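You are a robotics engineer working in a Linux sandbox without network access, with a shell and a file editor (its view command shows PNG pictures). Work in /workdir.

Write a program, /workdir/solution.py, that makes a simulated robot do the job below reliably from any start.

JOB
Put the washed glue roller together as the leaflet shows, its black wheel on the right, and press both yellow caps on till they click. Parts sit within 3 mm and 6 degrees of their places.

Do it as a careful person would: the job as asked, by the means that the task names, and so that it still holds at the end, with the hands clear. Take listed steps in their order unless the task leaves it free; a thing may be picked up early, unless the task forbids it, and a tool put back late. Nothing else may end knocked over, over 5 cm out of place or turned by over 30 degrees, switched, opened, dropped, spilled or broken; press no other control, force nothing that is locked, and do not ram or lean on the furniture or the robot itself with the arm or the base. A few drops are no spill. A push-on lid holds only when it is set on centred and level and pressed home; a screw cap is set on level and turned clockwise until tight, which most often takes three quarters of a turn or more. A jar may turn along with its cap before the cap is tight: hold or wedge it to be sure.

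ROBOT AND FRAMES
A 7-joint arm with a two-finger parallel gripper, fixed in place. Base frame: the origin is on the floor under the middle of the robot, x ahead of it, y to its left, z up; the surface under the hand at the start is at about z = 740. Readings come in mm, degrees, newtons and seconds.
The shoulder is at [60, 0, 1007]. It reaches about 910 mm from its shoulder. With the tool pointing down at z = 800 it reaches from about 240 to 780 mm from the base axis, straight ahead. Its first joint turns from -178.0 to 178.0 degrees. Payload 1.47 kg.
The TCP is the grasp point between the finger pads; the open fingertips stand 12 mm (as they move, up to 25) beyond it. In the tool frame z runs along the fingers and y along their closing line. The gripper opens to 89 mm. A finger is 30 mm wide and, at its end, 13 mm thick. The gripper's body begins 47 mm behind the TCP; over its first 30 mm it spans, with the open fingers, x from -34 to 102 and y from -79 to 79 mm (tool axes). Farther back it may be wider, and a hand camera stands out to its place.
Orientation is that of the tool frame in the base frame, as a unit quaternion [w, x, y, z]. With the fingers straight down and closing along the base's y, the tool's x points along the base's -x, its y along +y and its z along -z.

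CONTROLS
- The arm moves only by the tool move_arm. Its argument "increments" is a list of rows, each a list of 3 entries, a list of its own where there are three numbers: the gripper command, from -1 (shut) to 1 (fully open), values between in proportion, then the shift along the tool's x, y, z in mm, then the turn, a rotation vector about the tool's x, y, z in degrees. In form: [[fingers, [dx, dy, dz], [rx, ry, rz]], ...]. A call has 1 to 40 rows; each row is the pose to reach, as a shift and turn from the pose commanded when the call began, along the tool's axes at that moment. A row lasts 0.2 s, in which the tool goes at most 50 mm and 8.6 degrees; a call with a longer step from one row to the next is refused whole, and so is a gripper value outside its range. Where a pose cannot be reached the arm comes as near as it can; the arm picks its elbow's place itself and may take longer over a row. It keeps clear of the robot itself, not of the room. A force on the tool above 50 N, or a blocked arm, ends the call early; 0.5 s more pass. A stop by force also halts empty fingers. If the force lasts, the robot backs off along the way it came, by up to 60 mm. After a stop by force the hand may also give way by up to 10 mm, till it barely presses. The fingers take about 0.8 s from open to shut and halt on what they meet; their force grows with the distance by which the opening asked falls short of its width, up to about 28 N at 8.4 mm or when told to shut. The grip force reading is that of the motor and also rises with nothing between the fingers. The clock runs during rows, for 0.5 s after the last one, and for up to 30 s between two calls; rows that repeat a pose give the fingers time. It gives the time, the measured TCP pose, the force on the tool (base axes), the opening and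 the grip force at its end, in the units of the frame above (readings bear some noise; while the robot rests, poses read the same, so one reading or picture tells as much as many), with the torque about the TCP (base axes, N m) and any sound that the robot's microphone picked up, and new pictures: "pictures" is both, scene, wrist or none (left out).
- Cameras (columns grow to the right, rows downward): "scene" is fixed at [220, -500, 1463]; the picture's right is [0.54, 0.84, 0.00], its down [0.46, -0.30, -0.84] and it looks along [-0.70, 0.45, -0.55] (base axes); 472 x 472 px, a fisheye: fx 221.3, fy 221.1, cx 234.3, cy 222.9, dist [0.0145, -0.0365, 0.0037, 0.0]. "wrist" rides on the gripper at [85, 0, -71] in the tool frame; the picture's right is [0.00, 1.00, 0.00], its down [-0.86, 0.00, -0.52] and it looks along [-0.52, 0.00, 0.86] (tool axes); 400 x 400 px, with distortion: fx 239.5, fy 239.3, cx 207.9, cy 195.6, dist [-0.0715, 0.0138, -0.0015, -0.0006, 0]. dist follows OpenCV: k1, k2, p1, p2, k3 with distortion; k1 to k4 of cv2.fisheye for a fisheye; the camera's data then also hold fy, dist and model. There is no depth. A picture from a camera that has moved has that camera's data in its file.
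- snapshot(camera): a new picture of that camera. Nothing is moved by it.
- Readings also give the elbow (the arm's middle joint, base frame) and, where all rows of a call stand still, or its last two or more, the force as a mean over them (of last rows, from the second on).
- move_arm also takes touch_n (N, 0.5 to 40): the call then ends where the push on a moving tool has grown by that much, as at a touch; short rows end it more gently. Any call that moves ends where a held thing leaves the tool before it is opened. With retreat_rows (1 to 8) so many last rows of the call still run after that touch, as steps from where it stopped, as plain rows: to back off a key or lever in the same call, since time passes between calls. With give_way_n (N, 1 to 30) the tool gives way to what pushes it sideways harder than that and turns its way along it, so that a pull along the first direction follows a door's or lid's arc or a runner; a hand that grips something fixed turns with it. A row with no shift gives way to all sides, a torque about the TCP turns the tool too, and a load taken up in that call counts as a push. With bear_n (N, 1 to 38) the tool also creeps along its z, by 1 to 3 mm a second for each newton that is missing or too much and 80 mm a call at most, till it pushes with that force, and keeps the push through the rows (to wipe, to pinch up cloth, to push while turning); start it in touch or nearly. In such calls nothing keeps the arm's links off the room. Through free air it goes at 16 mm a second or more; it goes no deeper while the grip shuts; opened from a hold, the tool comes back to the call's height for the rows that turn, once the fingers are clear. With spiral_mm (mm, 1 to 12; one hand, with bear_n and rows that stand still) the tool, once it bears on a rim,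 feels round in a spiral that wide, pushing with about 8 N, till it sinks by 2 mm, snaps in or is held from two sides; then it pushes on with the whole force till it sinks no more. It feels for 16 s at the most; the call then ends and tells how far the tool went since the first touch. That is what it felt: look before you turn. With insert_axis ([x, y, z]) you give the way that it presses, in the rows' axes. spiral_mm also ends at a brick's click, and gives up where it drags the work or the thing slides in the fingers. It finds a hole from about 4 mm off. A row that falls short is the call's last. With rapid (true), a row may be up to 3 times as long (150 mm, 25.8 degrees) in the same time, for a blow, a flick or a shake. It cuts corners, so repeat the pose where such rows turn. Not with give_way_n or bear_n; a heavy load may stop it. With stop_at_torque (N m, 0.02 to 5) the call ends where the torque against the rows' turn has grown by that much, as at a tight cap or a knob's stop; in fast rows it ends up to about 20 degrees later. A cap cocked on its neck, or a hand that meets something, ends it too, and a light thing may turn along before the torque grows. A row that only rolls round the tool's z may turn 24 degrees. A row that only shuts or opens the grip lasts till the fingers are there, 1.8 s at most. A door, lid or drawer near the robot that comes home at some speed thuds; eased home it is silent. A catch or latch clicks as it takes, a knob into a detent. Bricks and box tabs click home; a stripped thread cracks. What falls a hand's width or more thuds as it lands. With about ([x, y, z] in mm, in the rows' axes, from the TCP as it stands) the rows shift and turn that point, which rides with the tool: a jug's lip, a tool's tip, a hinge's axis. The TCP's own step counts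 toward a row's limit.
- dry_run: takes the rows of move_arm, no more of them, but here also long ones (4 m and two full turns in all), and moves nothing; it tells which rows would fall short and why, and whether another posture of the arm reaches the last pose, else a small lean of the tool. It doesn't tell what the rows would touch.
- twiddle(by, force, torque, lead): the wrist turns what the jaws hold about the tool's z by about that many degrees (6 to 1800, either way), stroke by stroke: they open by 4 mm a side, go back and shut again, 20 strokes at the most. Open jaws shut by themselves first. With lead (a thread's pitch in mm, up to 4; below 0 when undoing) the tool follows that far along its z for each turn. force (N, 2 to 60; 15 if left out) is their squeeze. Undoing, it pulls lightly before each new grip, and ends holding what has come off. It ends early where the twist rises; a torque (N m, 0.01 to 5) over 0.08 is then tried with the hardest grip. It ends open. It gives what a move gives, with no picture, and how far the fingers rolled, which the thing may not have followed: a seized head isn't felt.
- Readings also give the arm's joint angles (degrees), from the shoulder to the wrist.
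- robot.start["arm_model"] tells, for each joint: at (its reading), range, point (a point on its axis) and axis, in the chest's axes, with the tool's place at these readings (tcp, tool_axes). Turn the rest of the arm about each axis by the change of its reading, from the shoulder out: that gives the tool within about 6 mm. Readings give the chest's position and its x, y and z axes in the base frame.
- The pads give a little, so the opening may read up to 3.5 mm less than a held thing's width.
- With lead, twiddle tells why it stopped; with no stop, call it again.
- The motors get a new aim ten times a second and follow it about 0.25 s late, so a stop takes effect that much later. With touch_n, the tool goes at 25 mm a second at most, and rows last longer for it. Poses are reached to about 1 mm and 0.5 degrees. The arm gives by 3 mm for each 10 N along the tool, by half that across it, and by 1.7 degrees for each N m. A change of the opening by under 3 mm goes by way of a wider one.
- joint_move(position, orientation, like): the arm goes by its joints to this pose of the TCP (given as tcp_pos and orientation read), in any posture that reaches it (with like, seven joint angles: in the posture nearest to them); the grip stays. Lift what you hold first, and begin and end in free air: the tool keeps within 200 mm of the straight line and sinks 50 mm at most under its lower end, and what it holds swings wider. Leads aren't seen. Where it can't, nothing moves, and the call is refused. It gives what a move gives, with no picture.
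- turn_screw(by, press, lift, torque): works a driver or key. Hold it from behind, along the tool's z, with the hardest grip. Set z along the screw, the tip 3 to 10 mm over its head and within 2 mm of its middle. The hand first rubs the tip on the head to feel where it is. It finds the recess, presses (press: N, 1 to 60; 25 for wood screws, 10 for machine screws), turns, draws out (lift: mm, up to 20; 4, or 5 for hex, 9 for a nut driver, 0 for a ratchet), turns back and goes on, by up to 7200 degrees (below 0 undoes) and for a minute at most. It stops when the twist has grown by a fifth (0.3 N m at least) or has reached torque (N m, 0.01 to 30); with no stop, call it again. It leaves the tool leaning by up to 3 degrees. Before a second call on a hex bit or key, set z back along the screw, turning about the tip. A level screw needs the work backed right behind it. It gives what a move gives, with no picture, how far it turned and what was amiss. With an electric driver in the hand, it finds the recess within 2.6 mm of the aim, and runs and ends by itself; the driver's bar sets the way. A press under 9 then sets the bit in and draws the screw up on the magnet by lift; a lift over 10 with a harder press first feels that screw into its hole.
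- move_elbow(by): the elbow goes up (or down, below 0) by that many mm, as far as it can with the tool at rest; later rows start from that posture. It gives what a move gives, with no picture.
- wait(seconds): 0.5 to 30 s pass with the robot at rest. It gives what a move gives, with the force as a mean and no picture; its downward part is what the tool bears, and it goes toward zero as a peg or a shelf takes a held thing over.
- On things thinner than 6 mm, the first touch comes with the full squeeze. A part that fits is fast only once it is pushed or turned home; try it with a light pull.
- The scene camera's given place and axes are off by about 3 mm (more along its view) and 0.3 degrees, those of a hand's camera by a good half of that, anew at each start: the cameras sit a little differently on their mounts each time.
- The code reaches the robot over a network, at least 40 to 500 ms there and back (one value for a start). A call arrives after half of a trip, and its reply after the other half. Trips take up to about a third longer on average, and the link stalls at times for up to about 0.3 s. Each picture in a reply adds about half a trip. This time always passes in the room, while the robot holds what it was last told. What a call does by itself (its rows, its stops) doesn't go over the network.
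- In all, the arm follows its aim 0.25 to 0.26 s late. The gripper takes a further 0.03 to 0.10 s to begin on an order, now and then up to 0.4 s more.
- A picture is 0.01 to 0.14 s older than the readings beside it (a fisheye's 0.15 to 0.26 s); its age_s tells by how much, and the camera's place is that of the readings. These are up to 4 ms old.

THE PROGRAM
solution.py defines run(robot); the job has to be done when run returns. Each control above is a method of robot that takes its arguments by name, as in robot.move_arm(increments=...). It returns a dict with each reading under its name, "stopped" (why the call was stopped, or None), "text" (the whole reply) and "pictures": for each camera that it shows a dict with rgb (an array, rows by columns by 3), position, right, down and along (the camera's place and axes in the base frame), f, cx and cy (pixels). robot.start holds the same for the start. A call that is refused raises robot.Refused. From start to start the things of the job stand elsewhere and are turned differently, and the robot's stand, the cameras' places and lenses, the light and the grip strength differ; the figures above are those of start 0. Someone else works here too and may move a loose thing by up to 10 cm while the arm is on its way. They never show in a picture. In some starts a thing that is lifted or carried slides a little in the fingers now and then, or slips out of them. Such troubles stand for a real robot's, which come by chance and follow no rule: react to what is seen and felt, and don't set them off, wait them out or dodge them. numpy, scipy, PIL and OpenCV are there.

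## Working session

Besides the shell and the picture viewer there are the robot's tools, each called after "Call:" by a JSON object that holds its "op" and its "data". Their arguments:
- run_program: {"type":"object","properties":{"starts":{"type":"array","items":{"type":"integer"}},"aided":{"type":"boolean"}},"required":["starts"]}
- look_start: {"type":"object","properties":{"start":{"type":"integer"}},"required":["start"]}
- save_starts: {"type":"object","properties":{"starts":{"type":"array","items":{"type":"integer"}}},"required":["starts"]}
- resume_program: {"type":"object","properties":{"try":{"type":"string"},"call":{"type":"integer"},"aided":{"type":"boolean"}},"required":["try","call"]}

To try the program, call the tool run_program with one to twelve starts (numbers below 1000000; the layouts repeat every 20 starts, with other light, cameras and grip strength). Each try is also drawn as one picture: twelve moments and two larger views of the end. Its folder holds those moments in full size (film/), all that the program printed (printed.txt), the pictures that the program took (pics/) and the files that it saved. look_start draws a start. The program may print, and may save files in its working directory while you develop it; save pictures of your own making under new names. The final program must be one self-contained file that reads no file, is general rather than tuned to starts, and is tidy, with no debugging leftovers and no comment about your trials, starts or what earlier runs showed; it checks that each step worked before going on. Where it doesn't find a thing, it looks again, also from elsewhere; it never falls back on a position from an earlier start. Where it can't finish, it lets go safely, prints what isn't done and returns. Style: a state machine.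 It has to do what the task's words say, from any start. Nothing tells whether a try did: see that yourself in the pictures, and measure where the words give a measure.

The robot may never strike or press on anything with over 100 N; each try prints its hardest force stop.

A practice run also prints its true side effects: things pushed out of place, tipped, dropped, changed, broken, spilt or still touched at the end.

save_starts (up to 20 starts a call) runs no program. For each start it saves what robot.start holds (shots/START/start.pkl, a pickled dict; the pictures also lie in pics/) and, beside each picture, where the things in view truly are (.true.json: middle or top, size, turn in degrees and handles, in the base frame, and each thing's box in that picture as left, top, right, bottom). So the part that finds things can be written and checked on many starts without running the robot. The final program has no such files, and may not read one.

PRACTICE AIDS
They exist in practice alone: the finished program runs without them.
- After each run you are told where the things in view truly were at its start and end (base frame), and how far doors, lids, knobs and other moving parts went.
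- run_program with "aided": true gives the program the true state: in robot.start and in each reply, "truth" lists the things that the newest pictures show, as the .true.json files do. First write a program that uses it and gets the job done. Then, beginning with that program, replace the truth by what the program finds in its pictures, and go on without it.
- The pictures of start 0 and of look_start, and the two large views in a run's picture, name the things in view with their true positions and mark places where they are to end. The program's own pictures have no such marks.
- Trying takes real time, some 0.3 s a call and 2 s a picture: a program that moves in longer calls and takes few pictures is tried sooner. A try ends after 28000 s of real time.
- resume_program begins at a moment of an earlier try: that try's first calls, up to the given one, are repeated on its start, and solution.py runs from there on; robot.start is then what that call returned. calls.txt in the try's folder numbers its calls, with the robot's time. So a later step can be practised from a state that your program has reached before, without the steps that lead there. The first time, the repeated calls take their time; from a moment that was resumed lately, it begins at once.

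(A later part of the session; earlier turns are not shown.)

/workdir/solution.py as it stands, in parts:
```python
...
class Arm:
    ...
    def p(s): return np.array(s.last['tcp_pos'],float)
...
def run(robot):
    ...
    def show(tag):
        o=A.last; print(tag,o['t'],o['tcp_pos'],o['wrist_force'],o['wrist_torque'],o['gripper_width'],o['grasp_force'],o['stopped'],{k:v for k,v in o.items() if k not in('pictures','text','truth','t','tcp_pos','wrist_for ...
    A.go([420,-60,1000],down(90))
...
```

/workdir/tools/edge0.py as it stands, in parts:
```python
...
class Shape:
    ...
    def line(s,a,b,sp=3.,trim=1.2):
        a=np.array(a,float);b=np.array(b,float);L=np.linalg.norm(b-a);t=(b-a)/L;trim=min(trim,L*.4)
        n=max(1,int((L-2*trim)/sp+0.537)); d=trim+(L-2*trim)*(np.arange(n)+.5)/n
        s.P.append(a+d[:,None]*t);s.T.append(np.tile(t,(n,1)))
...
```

View /workdir/out/a.png

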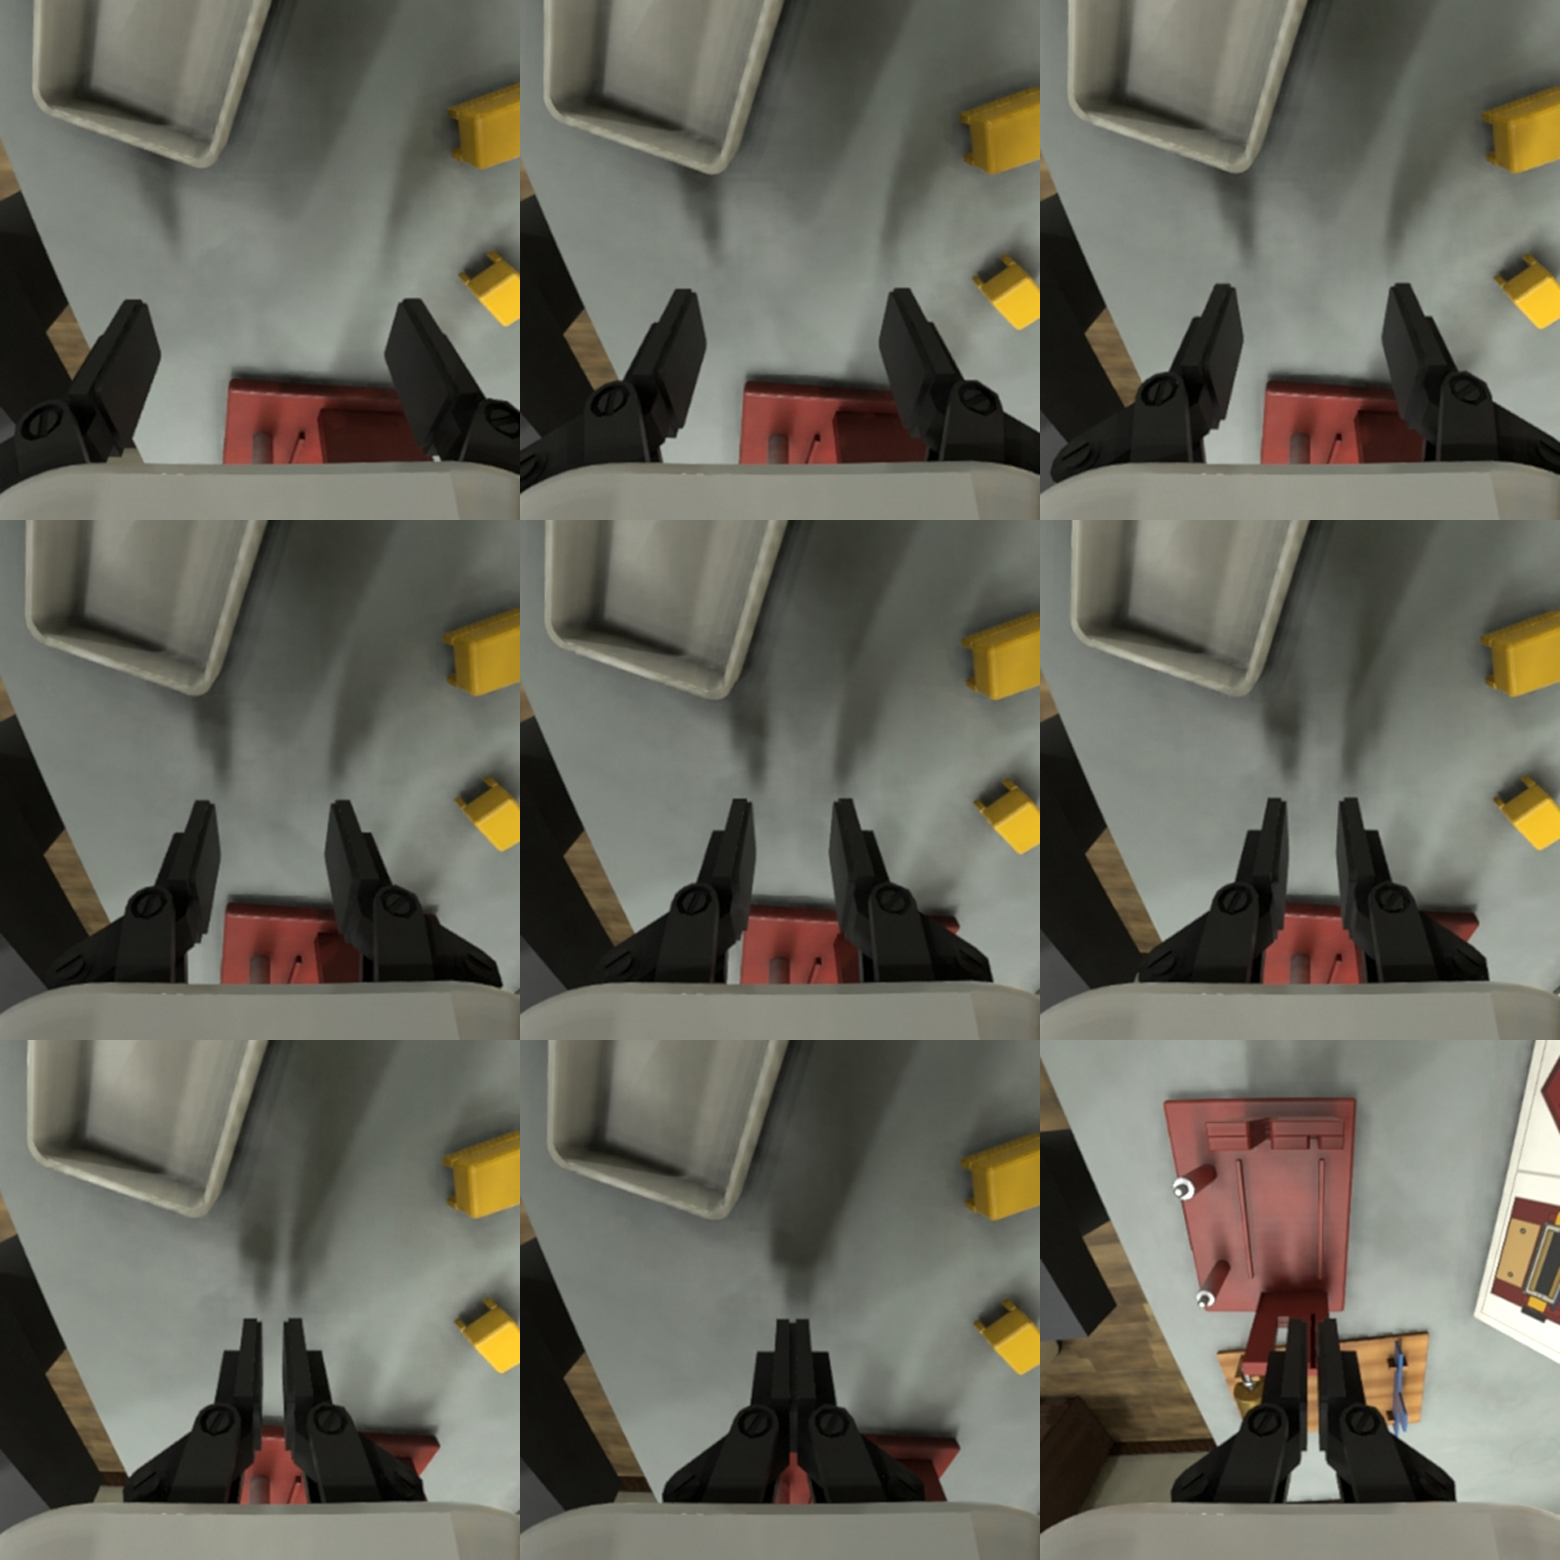

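```bash
mkdir -p /workdir/src; cd /workdir; cat > src/10_geometry.py <<'E'
"""Assemble the glue roller: trough, wiper, brass roller, rubber roller, two caps, shelf.

Every part is found by fitting its known outline to wrist-camera pictures, gripped where the
hand is clear of all that is known, aimed by sight against the frame and seated by feel.
Lengths are in mm, angles in degrees, forces in N; poses are 4 x 4 matrices in the base frame.
"""
import itertools

import cv2
import numpy as np
from scipy.spatial.transform import Rotation

TABLE = 740.0
SHOULDER = np.array([60.0, 0.0, 1007.0])
X, Y, Z = np.eye(3)


# ---------------------------------------------------------------- poses

def pose(position=(0, 0, 0), axes=None):
    result = np.eye(4)
    result[:3, 3] = position
    if axes is not None:
        result[:3, :3] = axes
    return result


def shift(x=0.0, y=0.0, z=0.0):
    return pose((x, y, z))


def turn(x=0.0, y=0.0, z=0.0):
    return pose(axes=Rotation.from_rotvec([x, y, z], degrees=True).as_matrix())


def twist(six):
    """The pose of a shift (first three) and a rotation vector (last three)."""
    return shift(*six[:3]) @ turn(*six[3:])


def untwist(p):
    return np.r_[p[:3, 3], Rotation.from_matrix(p[:3, :3]).as_rotvec(degrees=True)]


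def inverse(p):
    return pose(-p[:3, :3].T @ p[:3, 3], p[:3, :3].T)


def apply(p, points):
    return np.asarray(points, float) @ p[:3, :3].T + p[:3, 3]


def blend(a, b, share):
    return a @ twist(share * untwist(inverse(a) @ b))


def norm(v):
    return np.linalg.norm(v, axis=-1)


def unit(v):
    return v / np.maximum(norm(v), 1e-9)[..., None]


def wrap(angle):
    return (angle + 180.0) % 360.0 - 180.0


def heading(v):
    return float(np.degrees(np.arctan2(v[1], v[0])))


def direction(angle):
    return np.array([np.cos(np.radians(angle)), np.sin(np.radians(angle)), 0.0])


def azimuth(position):
    return heading(np.asarray(position) - SHOULDER)


def hand(position, yaw, lean=(0, 0, 0)):
    """The tool pointing down with its x at the heading yaw, then leant by a rotation vector."""
    return shift(*position) @ turn(*lean) @ turn(z=yaw) @ turn(x=180)


def yaw_and_lean(tool):
    along = tool[:3, 2]
    axis = np.cross(-Z, along)
    lean = unit(axis) * np.degrees(np.arctan2(norm(axis), -along[2]))
    return heading((turn(*-lean) @ tool)[:3, 0]), lean


E
cat > src/20_shapes.py <<'E'
# ---------------------------------------------------------------- shapes

class Shape:
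    """A solid of boxes and of rods along its axes, with the edges that a camera can see."""

    def __init__(self, colour=None, twins=()):
        self.colour = colour
        self.twins = [np.eye(4), *twins]        # turns that leave it looking the same
        self.low, self.high = np.zeros((0, 3)), np.zeros((0, 3))
        self.rods, self.round_sides = [], []
        self.points, self.tangents = np.zeros((0, 3)), np.zeros((0, 3))
        self.patches = np.zeros((0, 3))         # points of its surface that have its colour

    def box(self, a, b):
        self.low = np.vstack([self.low, np.minimum(a, b)])
        self.high = np.vstack([self.high, np.maximum(a, b)])

    def rod(self, centre, axis, a, b, radius, outlined=True):
        self.rods.append((np.array(centre, float), axis, min(a, b), max(a, b), radius))
        if outlined:
            self.round_sides.append(self.rods[-1])

    def edge(self, a, b, spacing=3.0, trim=1.2):
        a, b = np.array(a, float), np.array(b, float)
        length = norm(b - a)
        trim = min(trim, 0.4 * length)
        count = max(1, round((length - 2 * trim) / spacing))
        steps = trim + (length - 2 * trim) * (np.arange(count) + 0.5) / count
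        self.points = np.vstack([self.points, a + steps[:, None] * unit(b - a)])
        self.tangents = np.vstack([self.tangents, np.tile(unit(b - a), (count, 1))])

    def loop(self, corners, z, **style):
        for a, b in zip(corners, corners[1:] + corners[:1]):
            self.edge((*a, z), (*b, z), **style)

    def rectangle(self, a, b, z, **style):
        self.loop([(-a, -b), (a, -b), (a, b), (-a, b)], z, **style)

    def ring(self, centre, axis, radius, count):
        angles = np.arange(count)[:, None] * 2 * np.pi / count
        u, v = np.eye(3)[(axis + 1) % 3], np.eye(3)[(axis + 2) % 3]
        self.points = np.vstack([self.points, centre + radius * (np.cos(angles) * u + np.sin(angles) * v)])
        self.tangents = np.vstack([self.tangents, np.cos(angles) * v - np.sin(angles) * u])

    def paint(self, xs, ys, zs):
        self.patches = np.vstack([self.patches, list(itertools.product(xs, ys, zs))])

    def outline(self, eye):
        """Points and tangents of all edges, with the rods' sides as seen from the eye."""
        points, tangents = [self.points], [self.tangents]
        for centre, axis, a, b, radius in self.round_sides:
            along = np.eye(3)[axis]
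            toward = (eye - centre) * (1 - along)
            share = min(radius / norm(toward), 0.99)
            steps = np.arange(a + 1.5, b - 1, 3.0)[:, None] * along
            for side in (1, -1):
                out = share * unit(toward) + side * np.sqrt(1 - share ** 2) * np.cross(along, unit(toward))
                points.append(centre + radius * out + steps)
                tangents.append(np.tile(along, (len(steps), 1)))
        return np.vstack(points), np.vstack(tangents)

    def hides(self, eye, points, grow=-0.3):
        """Which points lie behind the solid, grown by so much, as seen from the eye."""
        rays = points - eye
        rays = np.where(np.abs(rays) < 1e-9, 1e-9, rays)
        a = (self.low - grow - eye)[:, None] / rays
        b = (self.high + grow - eye)[:, None] / rays
        enter, leave = np.minimum(a, b).max(2), np.maximum(a, b).min(2)
        hidden = ((enter < leave) & (enter < 1) & (leave > 0)).any(0)
        for centre, axis, low, high, radius in self.rods:
            across = [i for i in range(3) if i != axis]
            start, flat = (eye - centre)[across], rays[:, across]
            square, half = (flat ** 2).sum(1), flat @ start
            reach = half ** 2 - square * (start @ start - (radius + grow) ** 2)
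            root = np.sqrt(np.maximum(reach, 0))
            a, b = (low - grow - eye[axis]) / rays[:, axis], (high + grow - eye[axis]) / rays[:, axis]
            enter = np.maximum((-half - root) / square, np.minimum(a, b))
            leave = np.minimum((-half + root) / square, np.maximum(a, b))
            hidden |= (reach > 0) & (enter < leave) & (enter < 1) & (leave > 0)
        return hidden

    def distance(self, points):
        """How far each point lies outside the solid (below 0 inside)."""
        def outside(excess):
            return norm(np.maximum(excess, 0)) + np.minimum(excess.max(-1), 0)

        result = np.full(len(points), np.inf)
        for low, high in zip(self.low, self.high):
            result = np.minimum(result, outside(np.maximum(low - points, points - high)))
        for centre, axis, low, high, radius in self.rods:
            radial = norm((points - centre) * (1 - np.eye(3)[axis])) - radius
            axial = np.maximum(low - points[:, axis], points[:, axis] - high)
            result = np.minimum(result, outside(np.c_[radial, axial]))
        return result

    def skin(self, spacing):
        """Points all over the surface."""
        def steps(a, b):
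            return np.linspace(a, b, int(np.ceil((b - a) / spacing)) + 1)

        points = []
        for low, high in zip(self.low, self.high):
            grid = np.stack(np.meshgrid(*map(steps, low, high)), -1).reshape(-1, 3)
            points.append(grid[((grid == low) | (grid == high)).any(1)])
        for centre, axis, low, high, radius in self.rods:
            angles = steps(0, 2 * np.pi * radius)[1:, None] / radius
            e = np.roll(np.eye(3), -axis, axis=0)
            circle = centre + radius * (np.cos(angles) * e[1] + np.sin(angles) * e[2])
            points += [circle + h * e[0] for h in steps(low, high)]
        return np.vstack(points)


def frame_shape():
    """Origin on the table between the axle slots; x to the right, the posts toward -y."""
    s = Shape("red")
    s.box((-89.7, -81.8, 0), (89.7, 54.4, 10.3))
    for z in (10.3, 4.0):
        s.loop([(-89.7, -81.8), (89.7, -81.8), (89.7, 54.4), (-89.7, 54.4)], z, trim=4, spacing=4)
    s.paint((-84, -55, -20, 20, 55, 84), (-75, -42, -15, 15, 46), (10.3,))
    for side in (1, -1):
        inner, middle, outer = 66.1 * side, 72.0 * side, 78.0 * side
        s.box((inner, -23.9, 0), (outer, -4.6, 105.9))
        s.box((inner, -23.9, 0), (outer, 22.6, 52))
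        s.box((inner, -23.9, 0), (outer, 37.9, 48))
        s.box((inner, 4.6, 0), (outer, 22.6, 105.9))
        s.box((inner, 26.4, 0), (outer, 37.9, 105.9))
        s.box((middle, 4.6, 0), (outer, 37.9, 105.9))
        s.box((-50, 29.3 * side, 0), (50, 32.7 * side, 13.5))
        s.loop([(inner, -23.9), (outer, -23.9), (outer, -4.6), (inner, -4.6)], 105.9, spacing=2)
        s.loop([(inner, 4.6), (outer, 4.6), (outer, 37.9), (inner, 37.9), (inner, 26.4),
                (middle, 26.4), (middle, 22.6), (inner, 22.6)], 105.9, spacing=2)
        for x in (inner, outer):
            for y, z in ((-23.9, 10.3), (37.9, 10.3), (-4.6, 52), (4.6, 52)):
                s.edge((x, y, z), (x, y, 105.9), spacing=4)
        for y in (22.6, 26.4):
            s.edge((inner, y, 48), (inner, y, 105.9), spacing=4)
        s.edge((inner, -23.9, 10.3), (inner, 37.9, 10.3), spacing=4)
        s.paint((inner, outer), (-14, 13, 32), (40, 70, 98))
        s.rod((40 * side, -56, 0), 2, 10.3, 65.6, 6.8)
        s.rod((40 * side, -56, 0), 2, 65.6, 75.0, 3.5, outlined=False)
        s.ring((40 * side, -56, 65.6), 2, 6.8, 16)
    return s


def trough_shape():
    s = Shape("grey", [turn(z=180)])
    s.box((-63.6, -27.7, -14), (63.6, 27.7, -11))
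    for side in (1, -1):
        s.box((-63.6, 25.3 * side, -14), (63.6, 27.7 * side, 13.5))
        s.box((61.2 * side, -27.7, -14), (63.6 * side, 27.7, 13.5))
    s.rectangle(63.6, 27.7, 13.5, trim=7)
    s.rectangle(61.2, 25.3, 13.5, trim=5)
    s.rectangle(63.6, 27.7, -12, trim=7)
    s.paint((-50, -25, 0, 25, 50), (-26.5, 26.5), (13.5,))
    s.paint((-50, -25, 0, 25, 50), (-14, 0, 14), (-14, -11))
    s.paint((-50, -25, 0, 25, 50), (-27.7, 27.7), (0,))
    return s


def wiper_shape():
    s = Shape("blue", [turn(z=180)])
    s.box((-71.2, -1.5, -26), (71.2, 1.5, -3.6))
    s.box((-15.9, -1.5, -26), (15.9, 1.5, 26))
    for y in (1.5, -1.5):
        s.edge((-71.2, y, -26), (71.2, y, -26))
        s.edge((-13, y, 26), (13, y, 26), spacing=2)
        for side in (1, -1):
            s.edge((71.2 * side, y, -26), (71.2 * side, y, -3.6), spacing=1.5)
            s.edge((71.2 * side, y, -3.6), (15.9 * side, y, -3.6))
            s.edge((15.9 * side, y, -3.6), (15.9 * side, y, 23), spacing=2)
    for side, z in itertools.product((1, -1), (-26, -3.6)):
        s.edge((71.2 * side, -1.5, z), (71.2 * side, 1.5, z), spacing=0.4, trim=0.9)
    s.paint((-64, -54, -30, -20, -8, 8, 20, 30, 54, 64), (-1.5, 1.5), (-18, -10))
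    s.paint((-9, 0, 9), (-1.5, 1.5), (2, 11, 19))
    return s


def roller_shape(colour, radius, wheel):
    """Origin in the middle of the barrel, x along the axle toward the wheel, if it has one."""
    s = Shape(colour, [] if wheel else [turn(z=180)])
    centre = (0, 0, 0)
    s.rod(centre, 0, -53.2, 53.2, radius)
    s.rod(centre, 0, -81.6, 86 if wheel else 81.6, 3.95, outlined=False)
    for side in (1, -1):
        s.rod(centre, 0, 64.5 * side, 81.6 * side, 3.95)
        s.rod(centre, 0, 59.8 * side, 63.8 * side, 6.6, outlined=False)
        s.ring((53.2 * side, 0, 0), 0, radius - 0.7, 32)
        s.ring((63.8 * side, 0, 0), 0, 6.4, 12)
        if side < 0 or not wheel:
            s.ring((81.5 * side, 0, 0), 0, 3.8, 10)
    if wheel:
        s.rod(centre, 0, 86.1, 99.6, 20.7)
        s.ring((86.1, 0, 0), 0, 20.5, 32)
        s.ring((99.6, 0, 0), 0, 20.5, 32)
    for angle in range(0, 360, 30):
        y, z, _ = radius * direction(angle)
        s.paint((-45, -27, -9, 9, 27, 45), (y,), (z,))
    return s


def cap_shape():
    """The channel runs along y and opens toward -z."""
    s = Shape("yellow", [turn(z=180)])
    s.box((-9.6, -13.7, -2), (9.6, 13.7, 9.4))
    s.rectangle(9.6, 13.7, 9.4, spacing=1.5, trim=2)
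    for side in (1, -1):
        s.box((6.5 * side, -13.7, -9.8), (9.6 * side, 13.7, 0))
        for x in (6.5, 9.6):
            s.edge((x * side, -13.7, -9.8), (x * side, 13.7, -9.8), spacing=1.5)
        s.edge((-6.5, 13.7 * side, -2), (6.5, 13.7 * side, -2), spacing=1.5)
        for y in (13.7, -13.7):
            s.edge((9.6 * side, y, -9.8), (9.6 * side, y, 9.4), spacing=1.5)
            s.edge((6.5 * side, y, -9.8), (6.5 * side, y, -2), spacing=1.5)
            s.edge((6.5 * side, y, -9.8), (9.6 * side, y, -9.8), spacing=1.5)
    s.paint((-6, 0, 6), (-10, 0, 10), (9.4,))
    s.paint((-4, 4), (-10, 0, 10), (-2,))
    s.paint((-9.6, 9.6), (-10, 0, 10), (-6, 0, 6))
    s.paint((-6, 0, 6), (-13.7, 13.7), (1, 6))
    return s


def shelf_shape():
    s = Shape("wood", [turn(z=180), turn(x=180), turn(y=180)])
    s.box((-56, -23.9, -4.7), (56, 23.9, 4.7))
    for z in (4.7, -4.7):
        s.rectangle(56, 23.9, z, spacing=2.5, trim=2)
        for x in (40, -40):
            s.ring((x, 0, z), 2, 4.1, 16)
    s.paint((-51, -28, -10, 10, 28, 51), (-18, 0, 18), (-4.7, 4.7))
    return s


def rack_shape():
    """Origin on the table under the rubber roller's forks; the wiper's pegs lie toward +y."""
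    s = Shape("wood")
    s.box((-65, -112, 0), (65, 107, 8))
    for z in (8, 1):
        s.loop([(-65, -112), (65, -112), (65, 107), (-65, 107)], z, spacing=4, trim=3)
    s.paint((-55, -20, 20, 55), (-107, -45, -30, 30, 45, 98), (8,))
    for side, flank in itertools.product((1, -1), (1, -1)):
        for y, axle in ((0, 34), (-80, 38)):
            s.box((65 * side, y, 0), (71 * side, y + 13 * flank, axle - 4))
            s.box((65 * side, y + 4.8 * flank, 0), (71 * side, y + 13 * flank, axle + 6))
            s.loop([(65 * side, y + 4.8 * flank), (71 * side, y + 4.8 * flank),
                    (71 * side, y + 13 * flank), (65 * side, y + 13 * flank)], axle + 6)
        s.box((42 * side, 74 + 2.3 * flank, 0), (48 * side, 74 + 10 * flank, 20))
        s.loop([(42 * side, 74 + 2.3 * flank), (48 * side, 74 + 2.3 * flank),
                (48 * side, 74 + 10 * flank), (42 * side, 74 + 10 * flank)], 20)
    return s


def reach_of_tips(opening):
    """How far the fingertips stand beyond the TCP."""
    return float(np.interp(opening, (0, 25, 44, 58, 71, 89), (25, 25, 23.7, 21, 17.8, 12.2)))


def gripper_shape(opening, as_seen=False):
    """The hand in the tool frame: all that may collide, or only what hides things from its camera."""
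    s = Shape()
    gap, tip = opening / 2, reach_of_tips(opening)
    for side in (1, -1):
        s.box((-15, gap * side, tip - 45), (15, (gap + (9 if as_seen else 13)) * side, tip))
        s.box((-15, gap * side, tip - 45), (15, (gap + 13) * side, tip - 16))
        s.box((-18, gap * side, tip - 54), (18, (gap + 23) * side, tip - 39))
        s.box((-18, gap * side, -77), (18, max(gap + 35, 50) * side, tip - 52))
    if not as_seen:
        s.box((-34, -55, -77), (102, 55, -47))
        s.box((-40, -55, -130), (108, 55, -77))
        s.box((-48, -48, -300), (48, 48, -130))
    return s


FRAME, TROUGH, WIPER, CAP, SHELF, RACK = (
    frame_shape(), trough_shape(), wiper_shape(), cap_shape(), shelf_shape(), rack_shape())
BRASS, RUBBER = roller_shape("brass", 19.9, True), roller_shape("black", 11.9, False)


class Thing:
    """A shape at a pose. Its slack tells how far a fit may shift and turn it, in base axes."""
    ON_TABLE = (30, 30, 0.3, 0.08, 0.08, 20)
    FREE = (30, 30, 30, 20, 20, 20)

    def __init__(self, shape, at, slack=ON_TABLE):
        self.shape, self.pose, self.slack = shape, at, slack
        self.support = 0.0      # share of its visible edges that the last fit found
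        self.seen = 0           # how many edge points were in view

    @property
    def position(self):
        return self.pose[:3, 3]

    def hides(self, eye, points, grow):
        back = inverse(self.pose)
        return self.shape.hides(apply(back, eye), apply(back, points), grow)

    def distance(self, points):
        return self.shape.distance(apply(inverse(self.pose), points))


E
cat > src/30_vision.py <<'E'
# ---------------------------------------------------------------- seeing

CAMERA_IN_TOOL = shift(85.3, 0, -70.8) @ turn(y=-31.2) @ turn(z=90)


class View:
    """A wrist picture with the pose of the camera that took it."""

    def __init__(self, picture, tcp_position, opening, mount):
        self.data = picture
        self.smooth = cv2.GaussianBlur(picture["rgb"].astype(np.float32), (0, 0), 0.6)
        axes = Rotation.from_matrix(np.c_[picture["right"], picture["down"], picture["along"]]).as_matrix()
        self.tool = pose(picture["position"], axes) @ inverse(CAMERA_IN_TOOL)
        self.tool[:3, 3] = (self.tool[:3, 3] + tcp_position) / 2
        self.mount = mount      # shared estimate of how the camera really sits on the hand
        self.jitter = np.zeros(6)
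        self.fingers = gripper_shape(opening, as_seen=True)

    @property
    def camera(self):
        return self.tool @ twist(self.jitter) @ CAMERA_IN_TOOL @ twist(self.mount)

    def project(self, points, camera=None):
        local = apply(inverse(self.camera if camera is None else camera), points)
        flat = np.clip(local[..., :2] / np.maximum(local[..., 2:], 1.0), -1.5, 1.5)
        x, y = flat[..., 0], flat[..., 1]
        k1, k2, p1, p2, k3 = self.data["dist"]
        r = x * x + y * y
        gain = 1 + r * (k1 + r * (k2 + r * k3))
        return np.stack([self.data["f"] * (x * gain + 2 * p1 * x * y + p2 * (r + 2 * x * x)) + self.data["cx"],
                         self.data["fy"] * (y * gain + p1 * (r + 2 * y * y) + 2 * p2 * x * y) + self.data["cy"]], -1)

    def onto(self, pixels, z):
        """Where the rays through these pixels meet the level z."""
        d = self.data
        matrix = np.array([[d["f"], 0, d["cx"]], [0, d["fy"], d["cy"]], [0, 0, 1.0]])
        flat = cv2.undistortPoints(np.reshape(pixels, (-1, 1, 2)).astype(float), matrix, np.array(d["dist"], float))
        camera = self.camera
        rays = np.c_[flat[:, 0], np.ones(len(flat))] @ camera[:3, :3].T
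        return camera[:3, 3] + rays * ((z - camera[2, 3]) / np.minimum(rays[:, 2:], -1e-3))

    def shows(self, points, pixels, others=()):
        """Which points lie in the picture, clear of the hand and of the other things."""
        height, width = self.smooth.shape[:2]
        clear = ((pixels > 4) & (pixels < (width - 5, 0.865 * height))).all(1)
        eye = self.camera[:3, 3]
        clear &= ~Thing(self.fingers, self.tool @ twist(self.jitter)).hides(eye, points, 1.2)
        for other in others:
            clear &= ~other.hides(eye, points, 0.4)
        return clear

    def edges_of(self, thing, others=()):
        """The thing's visible edge points: in the base frame, as pixels, and their normals."""
        camera = self.camera
        eye = apply(inverse(thing.pose), camera[:3, 3])
        local, tangents = thing.shape.outline(eye)
        keep = ~thing.shape.hides(eye, local)
        points, ahead = apply(thing.pose, local[keep]), apply(thing.pose, (local + 0.2 * tangents)[keep])
        pixels = self.project(points, camera)
        along = self.project(ahead, camera) - pixels
        keep = self.shows(points, pixels, others) & (norm(along) > 10 / norm(points - camera[:3, 3]))
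        return points[keep], pixels[keep], unit(along[keep])[:, ::-1] * (1, -1)

    def nearest_edges(self, pixels, normals, span):
        """Along each normal, the offset to the likeliest colour step, and that step's strength."""
        steps = np.arange(-span - 1, span + 1.01, 0.5)
        profile = 0
        for aside in (-1, 0, 1):
            spots = (pixels + aside * normals[:, ::-1] * (-1, 1))[:, None] + steps[:, None] * normals[:, None]
            profile = profile + cv2.remap(self.smooth, spots.astype(np.float32), None, cv2.INTER_CUBIC,
                                          borderMode=cv2.BORDER_REPLICATE) / 3
        slope = norm(profile[:, 2:] - profile[:, :-2])
        inner, offsets = slope[:, 1:-1], steps[2:-2]
        peaks = (inner >= slope[:, :-2]) & (inner > slope[:, 2:])
        merit = peaks * np.minimum(inner, 20 + 0.3 * inner) * np.exp(-(offsets / span) ** 2)
        best, rows = merit.argmax(1), np.arange(len(pixels))
        a, b, c = (slope[rows, best + k] for k in range(3))
        found = merit.max(1) > 0
        return offsets[best] + found * 0.25 * (a - c) / np.minimum(a - 2 * b + c, -1e-6), found * b


def fit(things, views, others=(), spans=(4, 3, 2, 1.5, 1.5), calibrate=False):
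    """Move the things, within their slack, until their edges lie on those of the pictures.

    With several views each one's pose may give by its reading noise; with calibrate, the
    camera's mount is estimated too.
    """
    first = [thing.pose for thing in things]
    jitter = (0.45, 0.45, 0.45, 0.07, 0.07, 0.07) if len(views) > 1 else (1e-3,) * 6
    mount = (2, 2, 2, 0.25, 0.25, 0.25) if calibrate else (1e-3,) * 6
    prior = 1 / np.concatenate([t.slack for t in things] + [jitter] * len(views) + [mount]).astype(float) ** 2

    def levers(gradient, arms):
        return np.c_[gradient, np.radians(np.cross(arms, gradient))]

    for span in spans:
        moved = [np.r_[t.position - p[:3, 3], untwist(t.pose @ inverse(p))[3:]] for t, p in zip(things, first)]
        state = np.concatenate(moved + [v.jitter * (len(views) > 1) for v in views] + [views[0].mount * calibrate])
        normal, pull = np.diag(prior), -prior * state
        for i, thing in enumerate(things):
            found = thing.seen = 0
            for j, view in enumerate(views):
                points, pixels, normals = view.edges_of(thing, [t for t in (*things, *others) if t is not thing])
                if len(points) < 3:
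                    continue
                offsets, strength = view.nearest_edges(pixels, normals, span)
                weights = np.clip((strength - 2.5) / 10, 0, 1) / (1 + (offsets / (0.35 * span)) ** 2) ** 2
                found += np.sum(np.clip((strength - 2) / 4, 0, 1) * (np.abs(offsets) < 0.9))
                thing.seen += len(points)
                camera = view.camera
                gradient = np.stack([((view.project(points + 0.01 * e, camera) - pixels) * normals).sum(1) / 0.01
                                     for e in (X, Y, Z)], 1)
                rows = np.zeros((len(points), len(prior)))
                rows[:, 6 * i:6 * i + 6] = levers(gradient, points - thing.position)
                for column, seat in ((6 * (len(things) + j), view.tool), (len(prior) - 6, camera)):
                    rows[:, column:column + 6] = -levers(gradient @ seat[:3, :3], apply(inverse(seat), points))
                normal += rows.T @ (rows * weights[:, None])
                pull += rows.T @ (weights * offsets)
            thing.support = found / max(thing.seen, 1)
        steps = np.linalg.solve(normal, pull).reshape(-1, 6)
        for thing, step in zip(things, steps):
            thing.pose = pose(thing.position + step[:3], (turn(*step[3:]) @ thing.pose)[:3, :3])
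        if len(views) > 1:
            for view, step in zip(views, steps[len(things):]):
                view.jitter = view.jitter + step
        if calibrate:
            views[0].mount += steps[-1]


E
cat > src/50_arm.py <<'E'
# ---------------------------------------------------------------- moving

class Arm:
    """The robot, with a running estimate of the pose that it was last told to hold."""

    def __init__(self, robot):
        self.robot, self.reading = robot, robot.start
        self.aim = self.measured
        self.grip = 1.0
        self.mount = np.zeros(6)
        self.sounds = ""

    @property
    def measured(self):
        w, x, y, z = self.reading["orientation"]
        return pose(self.reading["tcp_pos"], Rotation.from_quat([x, y, z, w]).as_matrix())

    @property
    def opening(self):
        return self.reading["gripper_width"]

    @property
    def force(self):
        return np.array(self.reading.get("mean force", self.reading["wrist_force"]), float)

    def note(self, reading):
        self.reading = reading
        self.sounds += " ".join(line for line in reading["text"].splitlines() if line.startswith("sound"))

    def follow(self, poses, **options):
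        """Go through the poses, one to a row. Returns why the arm stopped early, or None."""
        while poses:
            batch, poses = poses[:16], poses[16:]
            steps = [untwist(inverse(self.aim) @ p) for p in batch]
            rows = [[self.grip, step[:3].tolist(), step[3:].tolist()] for step in steps]
            self.note(self.robot.move_arm(increments=rows, **options))
            if self.reading["stopped"]:
                self.aim = self.nearest_on_way([self.aim] + batch)
                return self.reading["stopped"]
            self.aim = batch[-1]
        return None

    def nearest_on_way(self, poses):
        way = [blend(a, b, share) for a, b in zip(poses, poses[1:]) for share in np.linspace(0, 1, 11)]
        back = inverse(self.measured)
        return min(way, key=lambda p: norm(untwist(back @ p) * (1, 1, 1, 2, 2, 2)))

    def way(self, goal, step=40.0, swing=7.5):
        """Poses along a straight line, the wrist rolling the way that its joint has room for."""
        (yaw, lean), (end_yaw, end_lean) = yaw_and_lean(self.aim), yaw_and_lean(goal)
        start, end = self.aim[:3, 3], goal[:3, 3]
        roll = wrap(end_yaw - yaw)
        if abs(roll) > 25:
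            joint = self.reading["joint angles"][6]
            wound = wrap(yaw - azimuth(start) + joint) - joint
            roll = wrap(end_yaw - azimuth(end)) - wound + wrap(azimuth(end) - azimuth(start))
        count = int(max(1, np.ceil(norm(end - start) / step), np.ceil((abs(roll) + norm(end_lean - lean)) / swing)))
        return [hand(start + k * (end - start), yaw + k * roll, lean + k * (end_lean - lean))
                for k in np.arange(1, count + 1) / count]

    def go(self, goal, step=40.0, swing=7.5, rest=0, **options):
        poses = self.way(goal, step, swing)
        return self.follow(poses + [goal] * rest, **options)

    def open_to(self, opening):
        self.grip = float(np.clip(opening / 44.5 - 1, -1, 1))
        self.follow([self.aim] * 3)

    def wait(self, seconds=0.5):
        self.note(self.robot.wait(seconds=seconds))

    def look(self):
        picture = self.robot.snapshot(camera="wrist")["pictures"]["wrist"]
        return View(picture, self.measured[:3, 3], self.opening, self.mount)


def viewpoint(target, yaw, distance, slant):
    """The tool pose whose camera looks at the target, so far off the vertical, from the heading yaw."""
    tool = hand((0, 0, 0), yaw) @ turn(y=31.2 - slant)
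    camera = tool @ CAMERA_IN_TOOL
    return shift(*(target - distance * camera[:3, 2] - camera[:3, 3])) @ tool


E
cat > tools/dev.py <<'E'
# ---- development helpers
import pickle
np.set_printoptions(precision=2,suppress=True,linewidth=170)
LOG=[]
_look=Arm.look
def _logged(self):
    v=_look(self); LOG.append(dict(pic=v.data,tcp=self.measured[:3,3].copy(),opening=self.opening,mount=self.mount.copy(),aim=self.aim.copy(),t=self.reading['t'])); return v
Arm.look=_logged
def save(): pickle.dump(LOG,open('log.pkl','wb'))
def brief(a,tag=''):
    r=a.reading; print(f"{tag} t={r['t']} off={untwist(inverse(a.aim)@a.measured)} z={r['tcp_pos'][2]} F={a.force} M={r['wrist_torque']} w={r['gripper_width']} g={r['grasp_force']}",(r['stopped'] or '')[:70],a.sounds); a.sounds=''
E
cat > tools/ex4.py <<'E'
def run(robot):
    a=Arm(robot)
    F=Thing(FRAME,shift(388.2,-26,740)@turn(z=-97)@shift(y=14))
    a.go(hand((420,-60,1000),90))
    vs=[]
    for yaw,sl in ((120,31),(45,10),(-30,31),(-110,15)):
        a.go(viewpoint(F.position+Z*50,yaw,225,sl),rest=1); vs.append(a.look())
    fit([F],vs,spans=(8,6,4,3,2,1.5,1.5),calibrate=True); print('mount',a.mount,F.support,untwist(F.pose))
    base=hand(apply(F.pose,(0,24,185)),83)
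    a.go(base,rest=1); a.open_to(5)
    def meas(tag):
        v=a.look(); f=Thing(FRAME,F.pose,(5,5,5,.08,.08,1)); fit([f],[v])
        true=F.pose@inverse(f.pose)@v.tool
        d=lambda p:np.r_[p[:3,3]-a.aim[:3,3],untwist(p@inverse(a.aim))[5]]
        print(tag,(a.aim[:3,3]-base[:3,3]).round(1),'true',d(true),'read',d(v.tool),a.reading['joint angles'])
    meas('start')
    for k in range(3): a.follow([a.aim]*2); meas('still')
    for k in range(6): a.go(shift(z=-3)@a.aim); meas('down')
    for k in range(6): a.go(shift(z=3)@a.aim,step=.5); meas('upslow')
    for k in range(6): a.go(shift(z=-3)@a.aim,step=.5,touch_n=3); meas('touch')
    for k in range(6): a.go(shift(z=3)@a.aim,step=1,give_way_n=3); meas('give')
    for k in range(8): a.go(shift(x=.5)@a.aim); meas('x')
    for k in range(8): a.go(shift(y=.5)@a.aim,give_way_n=3); meas('ygive')
    for k in range(6): a.go(a.aim@turn(z=.3)); meas('yaw')
    save()
E
cat > tools/mk.sh <<'E'
#!/bin/bash
cd /workdir; cat src/[1-5]*.py tools/dev.py tools/$1.py > solution.py; python3 -c "import solution"
E
chmod +x tools/mk.sh; tools/mk.sh ex4
```

```text
(no output)
```

Call:
{"op": "run_program", "data": {"starts": [5], "aided": true}}

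```text
start 5: the program ran to its end; ended at 93 s after 113 calls; force stops 0; side effects: none; picture: runs/006_start5/film.png
truly, at the start (base frame, mm): roller frame middle [389.0, -26.0, 793.0], turned -97.0 degrees; glue trough middle [336.0, 273.0, 754.0], turned 69.0 degrees; glue wiper middle [498.0, -240.0, 774.0], turned -90.0 degrees; brass roller middle [344.0, -249.0, 778.0], turned -90.0 degrees; rubber roller middle [424.0, -240.0, 774.0], turned -90.0 degrees; feed shelf middle [507.0, 288.0, 745.0], turned -85.0 degrees; bearing cap middle [439.0, 217.0, 750.0], turned -69.0 degrees; bearing cap middle [467.0, 143.0, 750.0], turned -132.0 degrees; roller leaflet middle [686.0, 55.0, 873.0], turned -93.0 degrees
truly, at the end (base frame, mm): roller frame middle [389.0, -26.0, 793.0], turned -97.0 degrees; glue trough middle [336.0, 273.0, 754.0], turned 69.0 degrees; glue wiper middle [498.0, -240.0, 774.0], turned -90.0 degrees; brass roller middle [344.0, -249.0, 778.0], turned -90.0 degrees; rubber roller middle [424.0, -240.0, 774.0], turned -90.0 degrees; feed shelf middle [507.0, 288.0, 745.0], turned -85.0 degrees; bearing cap middle [439.0, 217.0, 750.0], turned -69.0 degrees; bearing cap middle [467.0, 143.0, 750.0], turned -132.0 degrees; roller leaflet middle [686.0, 55.0, 873.0], turned -93.0 degrees
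7.6, 9.2, 141.8, 3.4, 55.4, -90.5]
x [1.5 0.  0. ] true [-1.37 -0.62  0.82 -0.02] read [-0.84 -0.7   0.75 -0.16] [-14.5, -17.2, 9.1, 141.5, 3.3, 55.5, -90.5]
x [2. 0. 0.] true [-1.94 -0.55  0.82 -0.  ] read [-1.38 -0.6   0.81 -0.16] [-14.5, -17.3, 9.1, 141.5, 3.3, 55.5, -90.5]
x [2.5 0.  0. ] true [-2.43 -0.54  0.82 -0.01] read [-1.88 -0.6   0.76 -0.16] [-14.5, -17.3, 9.1, 141.5, 3.3, 55.5, -90.5]
x [3. 0. 0.] true [-1.9  -0.51  0.98 -0.07] read [-1.76 -1.09  0.66 -0.16] [-14.5, -17.1, 9.2, 141.3, 3.3, 55.4, -90.4]
x [3.5 0.  0. ] true [-2.47 -0.52  0.93 -0.08] read [-2.36 -1.09  0.56 -0.16] [-14.5, -17.1, 9.2, 141.3, 3.3, 55.4, -90.4]
x [4. 0. 0.] true [-2.07 -0.37  1.07 -0.02] read [-1.64 -0.87  0.57 -0.11] [-14.5, -16.9, 9.2, 141.1, 3.3, 55.4, -90.4]
ygive [4.  0.5 0. ] true [-2.14 -0.94  1.04 -0.03] read [-1.74 -1.37  0.52 -0.12] [-14.5, -16.9, 9.2, 141.1, 3.3, 55.4, -90.4]
ygive [4. 1. 0.] true [-2.13 -1.43  0.98 -0.03] read [-1.73 -1.87  0.52 -0.11] [-14.5, -16.9, 9.2, 141.1, 3.3, 55.4, -90.4]
ygive [4.  1.5 0. ] true [-1.94 -0.61  0.98 -0.03] read [-1.76 -0.56  0.23 -0.15] [-14.4, -16.9, 9.3, 141.2, 3.3, 55.4, -90.2]
ygive [4. 2. 0.] true [-1.91 -1.13  0.96 -0.03] read [-1.71 -1.06  0.23 -0.15] [-14.4, -16.9, 9.3, 141.2, 3.3, 55.4, -90.2]
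ygive [4.  2.5 0. ] true [-2.13 -0.56  0.81 -0.05] read [-2.56 -1.07  0.8  -0.16] [-14.3, -17.0, 9.4, 141.2, 3.4, 55.4, -90.1]
ygive [4. 3. 0.] true [-2.09 -1.14  0.85 -0.06] read [-2.46 -1.67  0.85 -0.16] [-14.3, -17.0, 9.4, 141.2, 3.4, 55.4, -90.1]
ygive [4.  3.5 0. ] true [-2.51 -0.78  0.93 -0.04] read [-2.6  -0.97  1.58 -0.13] [-14.2, -17.0, 9.4, 141.3, 3.4, 55.4, -90.0]
ygive [4. 4. 0.] true [-2.47 -1.32  0.96 -0.06] read [-2.53 -1.51  1.57 -0.17] [-14.3, -17.0, 9.4, 141.3, 3.4, 55.4, -90.0]
yaw [4. 4. 0.] true [-1.35 -1.3   0.9   0.21] read [-1.25 -1.47  1.19  0.16] [-14.2, -16.8, 9.5, 141.1, 3.4, 55.4, -89.9]
yaw [4. 4. 0.] true [-2.17 -0.69  0.92  0.07] read [-2.26 -1.01 -0.08 -0.05] [-14.3, -17.0, 9.5, 141.2, 3.4, 55.4, -89.4]
yaw [4. 4. 0.] true [-2.08 -0.86  0.95  0.36] read [-2.22 -1.21 -0.09  0.24] [-14.3, -17.0, 9.5, 141.2, 3.4, 55.4, -89.4]
yaw [4. 4. 0.] true [-1.83 -0.92  0.78  0.16] read [-2.03 -0.96  0.42  0.08] [-14.3, -17.0, 9.6, 141.2, 3.4, 55.4, -89.0]
yaw [4. 4. 0.] true [-1.83 -0.91  0.76  0.46] read [-2.04 -0.96  0.37  0.38] [-14.3, -17.0, 9.6, 141.2, 3.4, 55.4, -88.9]
yaw [4. 4. 0.] true [-2.05 -0.8   0.78  0.24] read [-2.25 -1.15  0.12  0.1 ] [-14.4, -17.0, 9.6, 141.2, 3.4, 55.4, -88.5]
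```

```bash
cd /workdir; head -32 runs/006_start5/printed.txt | cut -c1-150
```

```text
mount [-0.8   1.88 -0.84 -0.21  0.01  0.18] 0.91165936 [401.87 -27.47 739.9    0.05  -0.01 -97.  ]
start [0. 0. 0.] true [-1.55 -0.13  0.57 -0.04] read [-1.56  0.3   1.27 -0.2 ] [-15.1, -17.6, 9.8, 141.8, 3.6, 55.5, -90.7]
still [0. 0. 0.] true [-1.54 -0.13  0.56 -0.04] read [-1.56  0.3   1.27 -0.19] [-15.1, -17.6, 9.8, 141.8, 3.6, 55.5, -90.7]
still [0. 0. 0.] true [-1.54 -0.11  0.58 -0.04] read [-1.56  0.3   1.28 -0.2 ] [-15.1, -17.6, 9.8, 141.8, 3.6, 55.5, -90.7]
still [0. 0. 0.] true [-1.53 -0.13  0.55 -0.04] read [-1.56  0.3   1.27 -0.19] [-15.1, -17.6, 9.8, 141.8, 3.6, 55.5, -90.7]
down [ 0.  0. -3.] true [-1.69 -0.34  0.5  -0.06] read [-1.38 -0.24  0.85 -0.09] [-15.1, -17.4, 9.8, 142.1, 3.6, 54.9, -90.7]
down [ 0.  0. -6.] true [-1.28 -0.32  0.41 -0.08] read [-0.81 -0.53  0.19 -0.03] [-15.1, -17.0, 9.8, 142.4, 3.6, 54.3, -90.7]
down [ 0.  0. -9.] true [-1.43 -0.35  0.07 -0.05] read [-2.17 -0.18  0.55 -0.2 ] [-15.1, -16.8, 9.8, 142.7, 3.5, 53.7, -90.6]
down [  0.   0. -12.] true [-1.18 -0.55 -0.28 -0.11] read [-1.66 -1.14 -0.43 -0.17] [-15.1, -16.5, 9.8, 143.0, 3.5, 53.1, -90.6]
down [  0.   0. -15.] true [-2.34 -0.57 -0.11 -0.09] read [-2.   -1.21  0.13 -0.17] [-15.0, -16.4, 9.8, 143.5, 3.5, 52.6, -90.6]
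down [  0.   0. -18.] true [-2.09 -0.73  0.25 -0.08] read [-1.55 -1.07  0.58 -0.14] [-15.0, -16.1, 9.8, 143.7, 3.5, 52.0, -90.6]
upslow [  0.   0. -15.] true [-0.95  0.08  0.22 -0.08] read [-0.73  0.28  0.54 -0.15] [-14.9, -16.1, 9.8, 143.2, 3.5, 52.6, -90.5]
upslow [  0.   0. -12.] true [-0.55 -0.65  0.61 -0.09] read [-0.21 -0.91  1.17 -0.23] [-15.0, -16.4, 9.7, 142.9, 3.5, 53.2, -90.6]
upslow [ 0.  0. -9.] true [-1.54 -0.27 -0.16 -0.06] read [-1.5   0.19  0.42 -0.14] [-14.9, -16.8, 9.6, 142.8, 3.5, 53.7, -90.6]
upslow [ 0.  0. -6.] true [-2.02 -0.11  0.42 -0.08] read [-2.52 -0.54  0.91 -0.1 ] [-14.9, -17.2, 9.6, 142.6, 3.5, 54.3, -90.6]
upslow [ 0.  0. -3.] true [-0.99 -0.84  0.65 -0.08] read [-0.07 -0.68  1.59 -0.1 ] [-14.8, -17.3, 9.5, 142.0, 3.5, 54.9, -90.6]
upslow [0. 0. 0.] true [ 0.19 -0.19  0.69 -0.08] read [ 1.08 -0.45  1.42 -0.14] [-14.8, -17.3, 9.5, 141.5, 3.5, 55.4, -90.5]
touch [ 0.  0. -3.] true [-1.1  -0.72  0.44 -0.09] read [-0.49 -0.96  0.57 -0.11] [-14.8, -17.2, 9.4, 142.1, 3.5, 54.9, -90.6]
touch [ 0.  0. -6.] true [-0.4   0.75  0.32 -0.09] read [ 0.88  0.72  0.75 -0.18] [-14.7, -16.8, 9.6, 142.3, 3.5, 54.3, -90.4]
touch [ 0.  0. -9.] true [-0.52  0.84  1.28 -0.05] read [-0.3  -0.17  1.38 -0.1 ] [-14.7, -16.7, 9.6, 142.5, 3.4, 53.9, -90.3]
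touch [  0.   0. -12.] true [-1.31 -0.4   1.62 -0.08] read [-0.85 -0.8   2.18 -0.19] [-14.7, -16.6, 9.5, 142.9, 3.4, 53.4, -90.5]
touch [  0.   0. -15.] true [-0.31  0.64  1.05 -0.05] read [ 0.22  0.46  1.16 -0.11] [-14.6, -16.1, 9.6, 143.1, 3.4, 52.7, -90.3]
touch [  0.   0. -18.] true [-2.24 -0.29  0.5  -0.07] read [-1.89 -0.18  0.64 -0.14] [-14.6, -16.2, 9.5, 143.8, 3.4, 52.1, -90.4]
give [  0.   0. -15.] true [-1.97  0.11  0.86 -0.07] read [-2.62  0.19  0.13 -0.17] [-14.6, -16.4, 9.4, 143.4, 3.4, 52.7, -90.4]
give [  0.   0. -12.] true [-2.    0.19  0.49 -0.08] read [-1.67  0.24  0.18 -0.1 ] [-14.5, -16.7, 9.4, 143.1, 3.4, 53.2, -90.4]
give [ 0.  0. -9.] true [-2.01  0.32  0.98 -0.07] read [-2.48  0.13  1.94 -0.15] [-14.5, -17.0, 9.3, 142.8, 3.4, 53.8, -90.4]
give [ 0.  0. -6.] true [-2.01  0.23  1.06 -0.07] read [-1.55  0.52  0.4  -0.17] [-14.5, -17.3, 9.3, 142.5, 3.4, 54.5, -90.5]
give [ 0.  0. -3.] true [-2.29 -0.02  0.41 -0.07] read [-2.1  -0.52  1.2  -0.14] [-14.5, -17.5, 9.2, 142.3, 3.4, 54.9, -90.5]
give [0. 0. 0.] true [-2.56 -0.22  0.64 -0.07] read [-2.54 -0.97  0.64 -0.25] [-14.4, -17.8, 9.2, 142.0, 3.4, 55.4, -90.5]
x [0.5 0.  0. ] true [-1.81  0.3   0.41 -0.08] read [-1.16 -0.09  0.16 -0.12] [-14.4, -17.5, 9.2, 141.8, 3.4, 55.4, -90.4]
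x [1. 0. 0.] true [-2.32  0.28  0.38 -0.08] read [-1.71 -0.09  0.16 -0.12] [-14.4, -17.6, 9.2, 141.8, 3.4, 55.4, -90.5]
x [1.5 0.  0. ] true [-1.37 -0.62  0.82 -0.02] read [-0.84 -0.7   0.75 -0.16] [-14.5, -17.2, 9.1, 141.5, 3.3, 55.5, -90.5]
```

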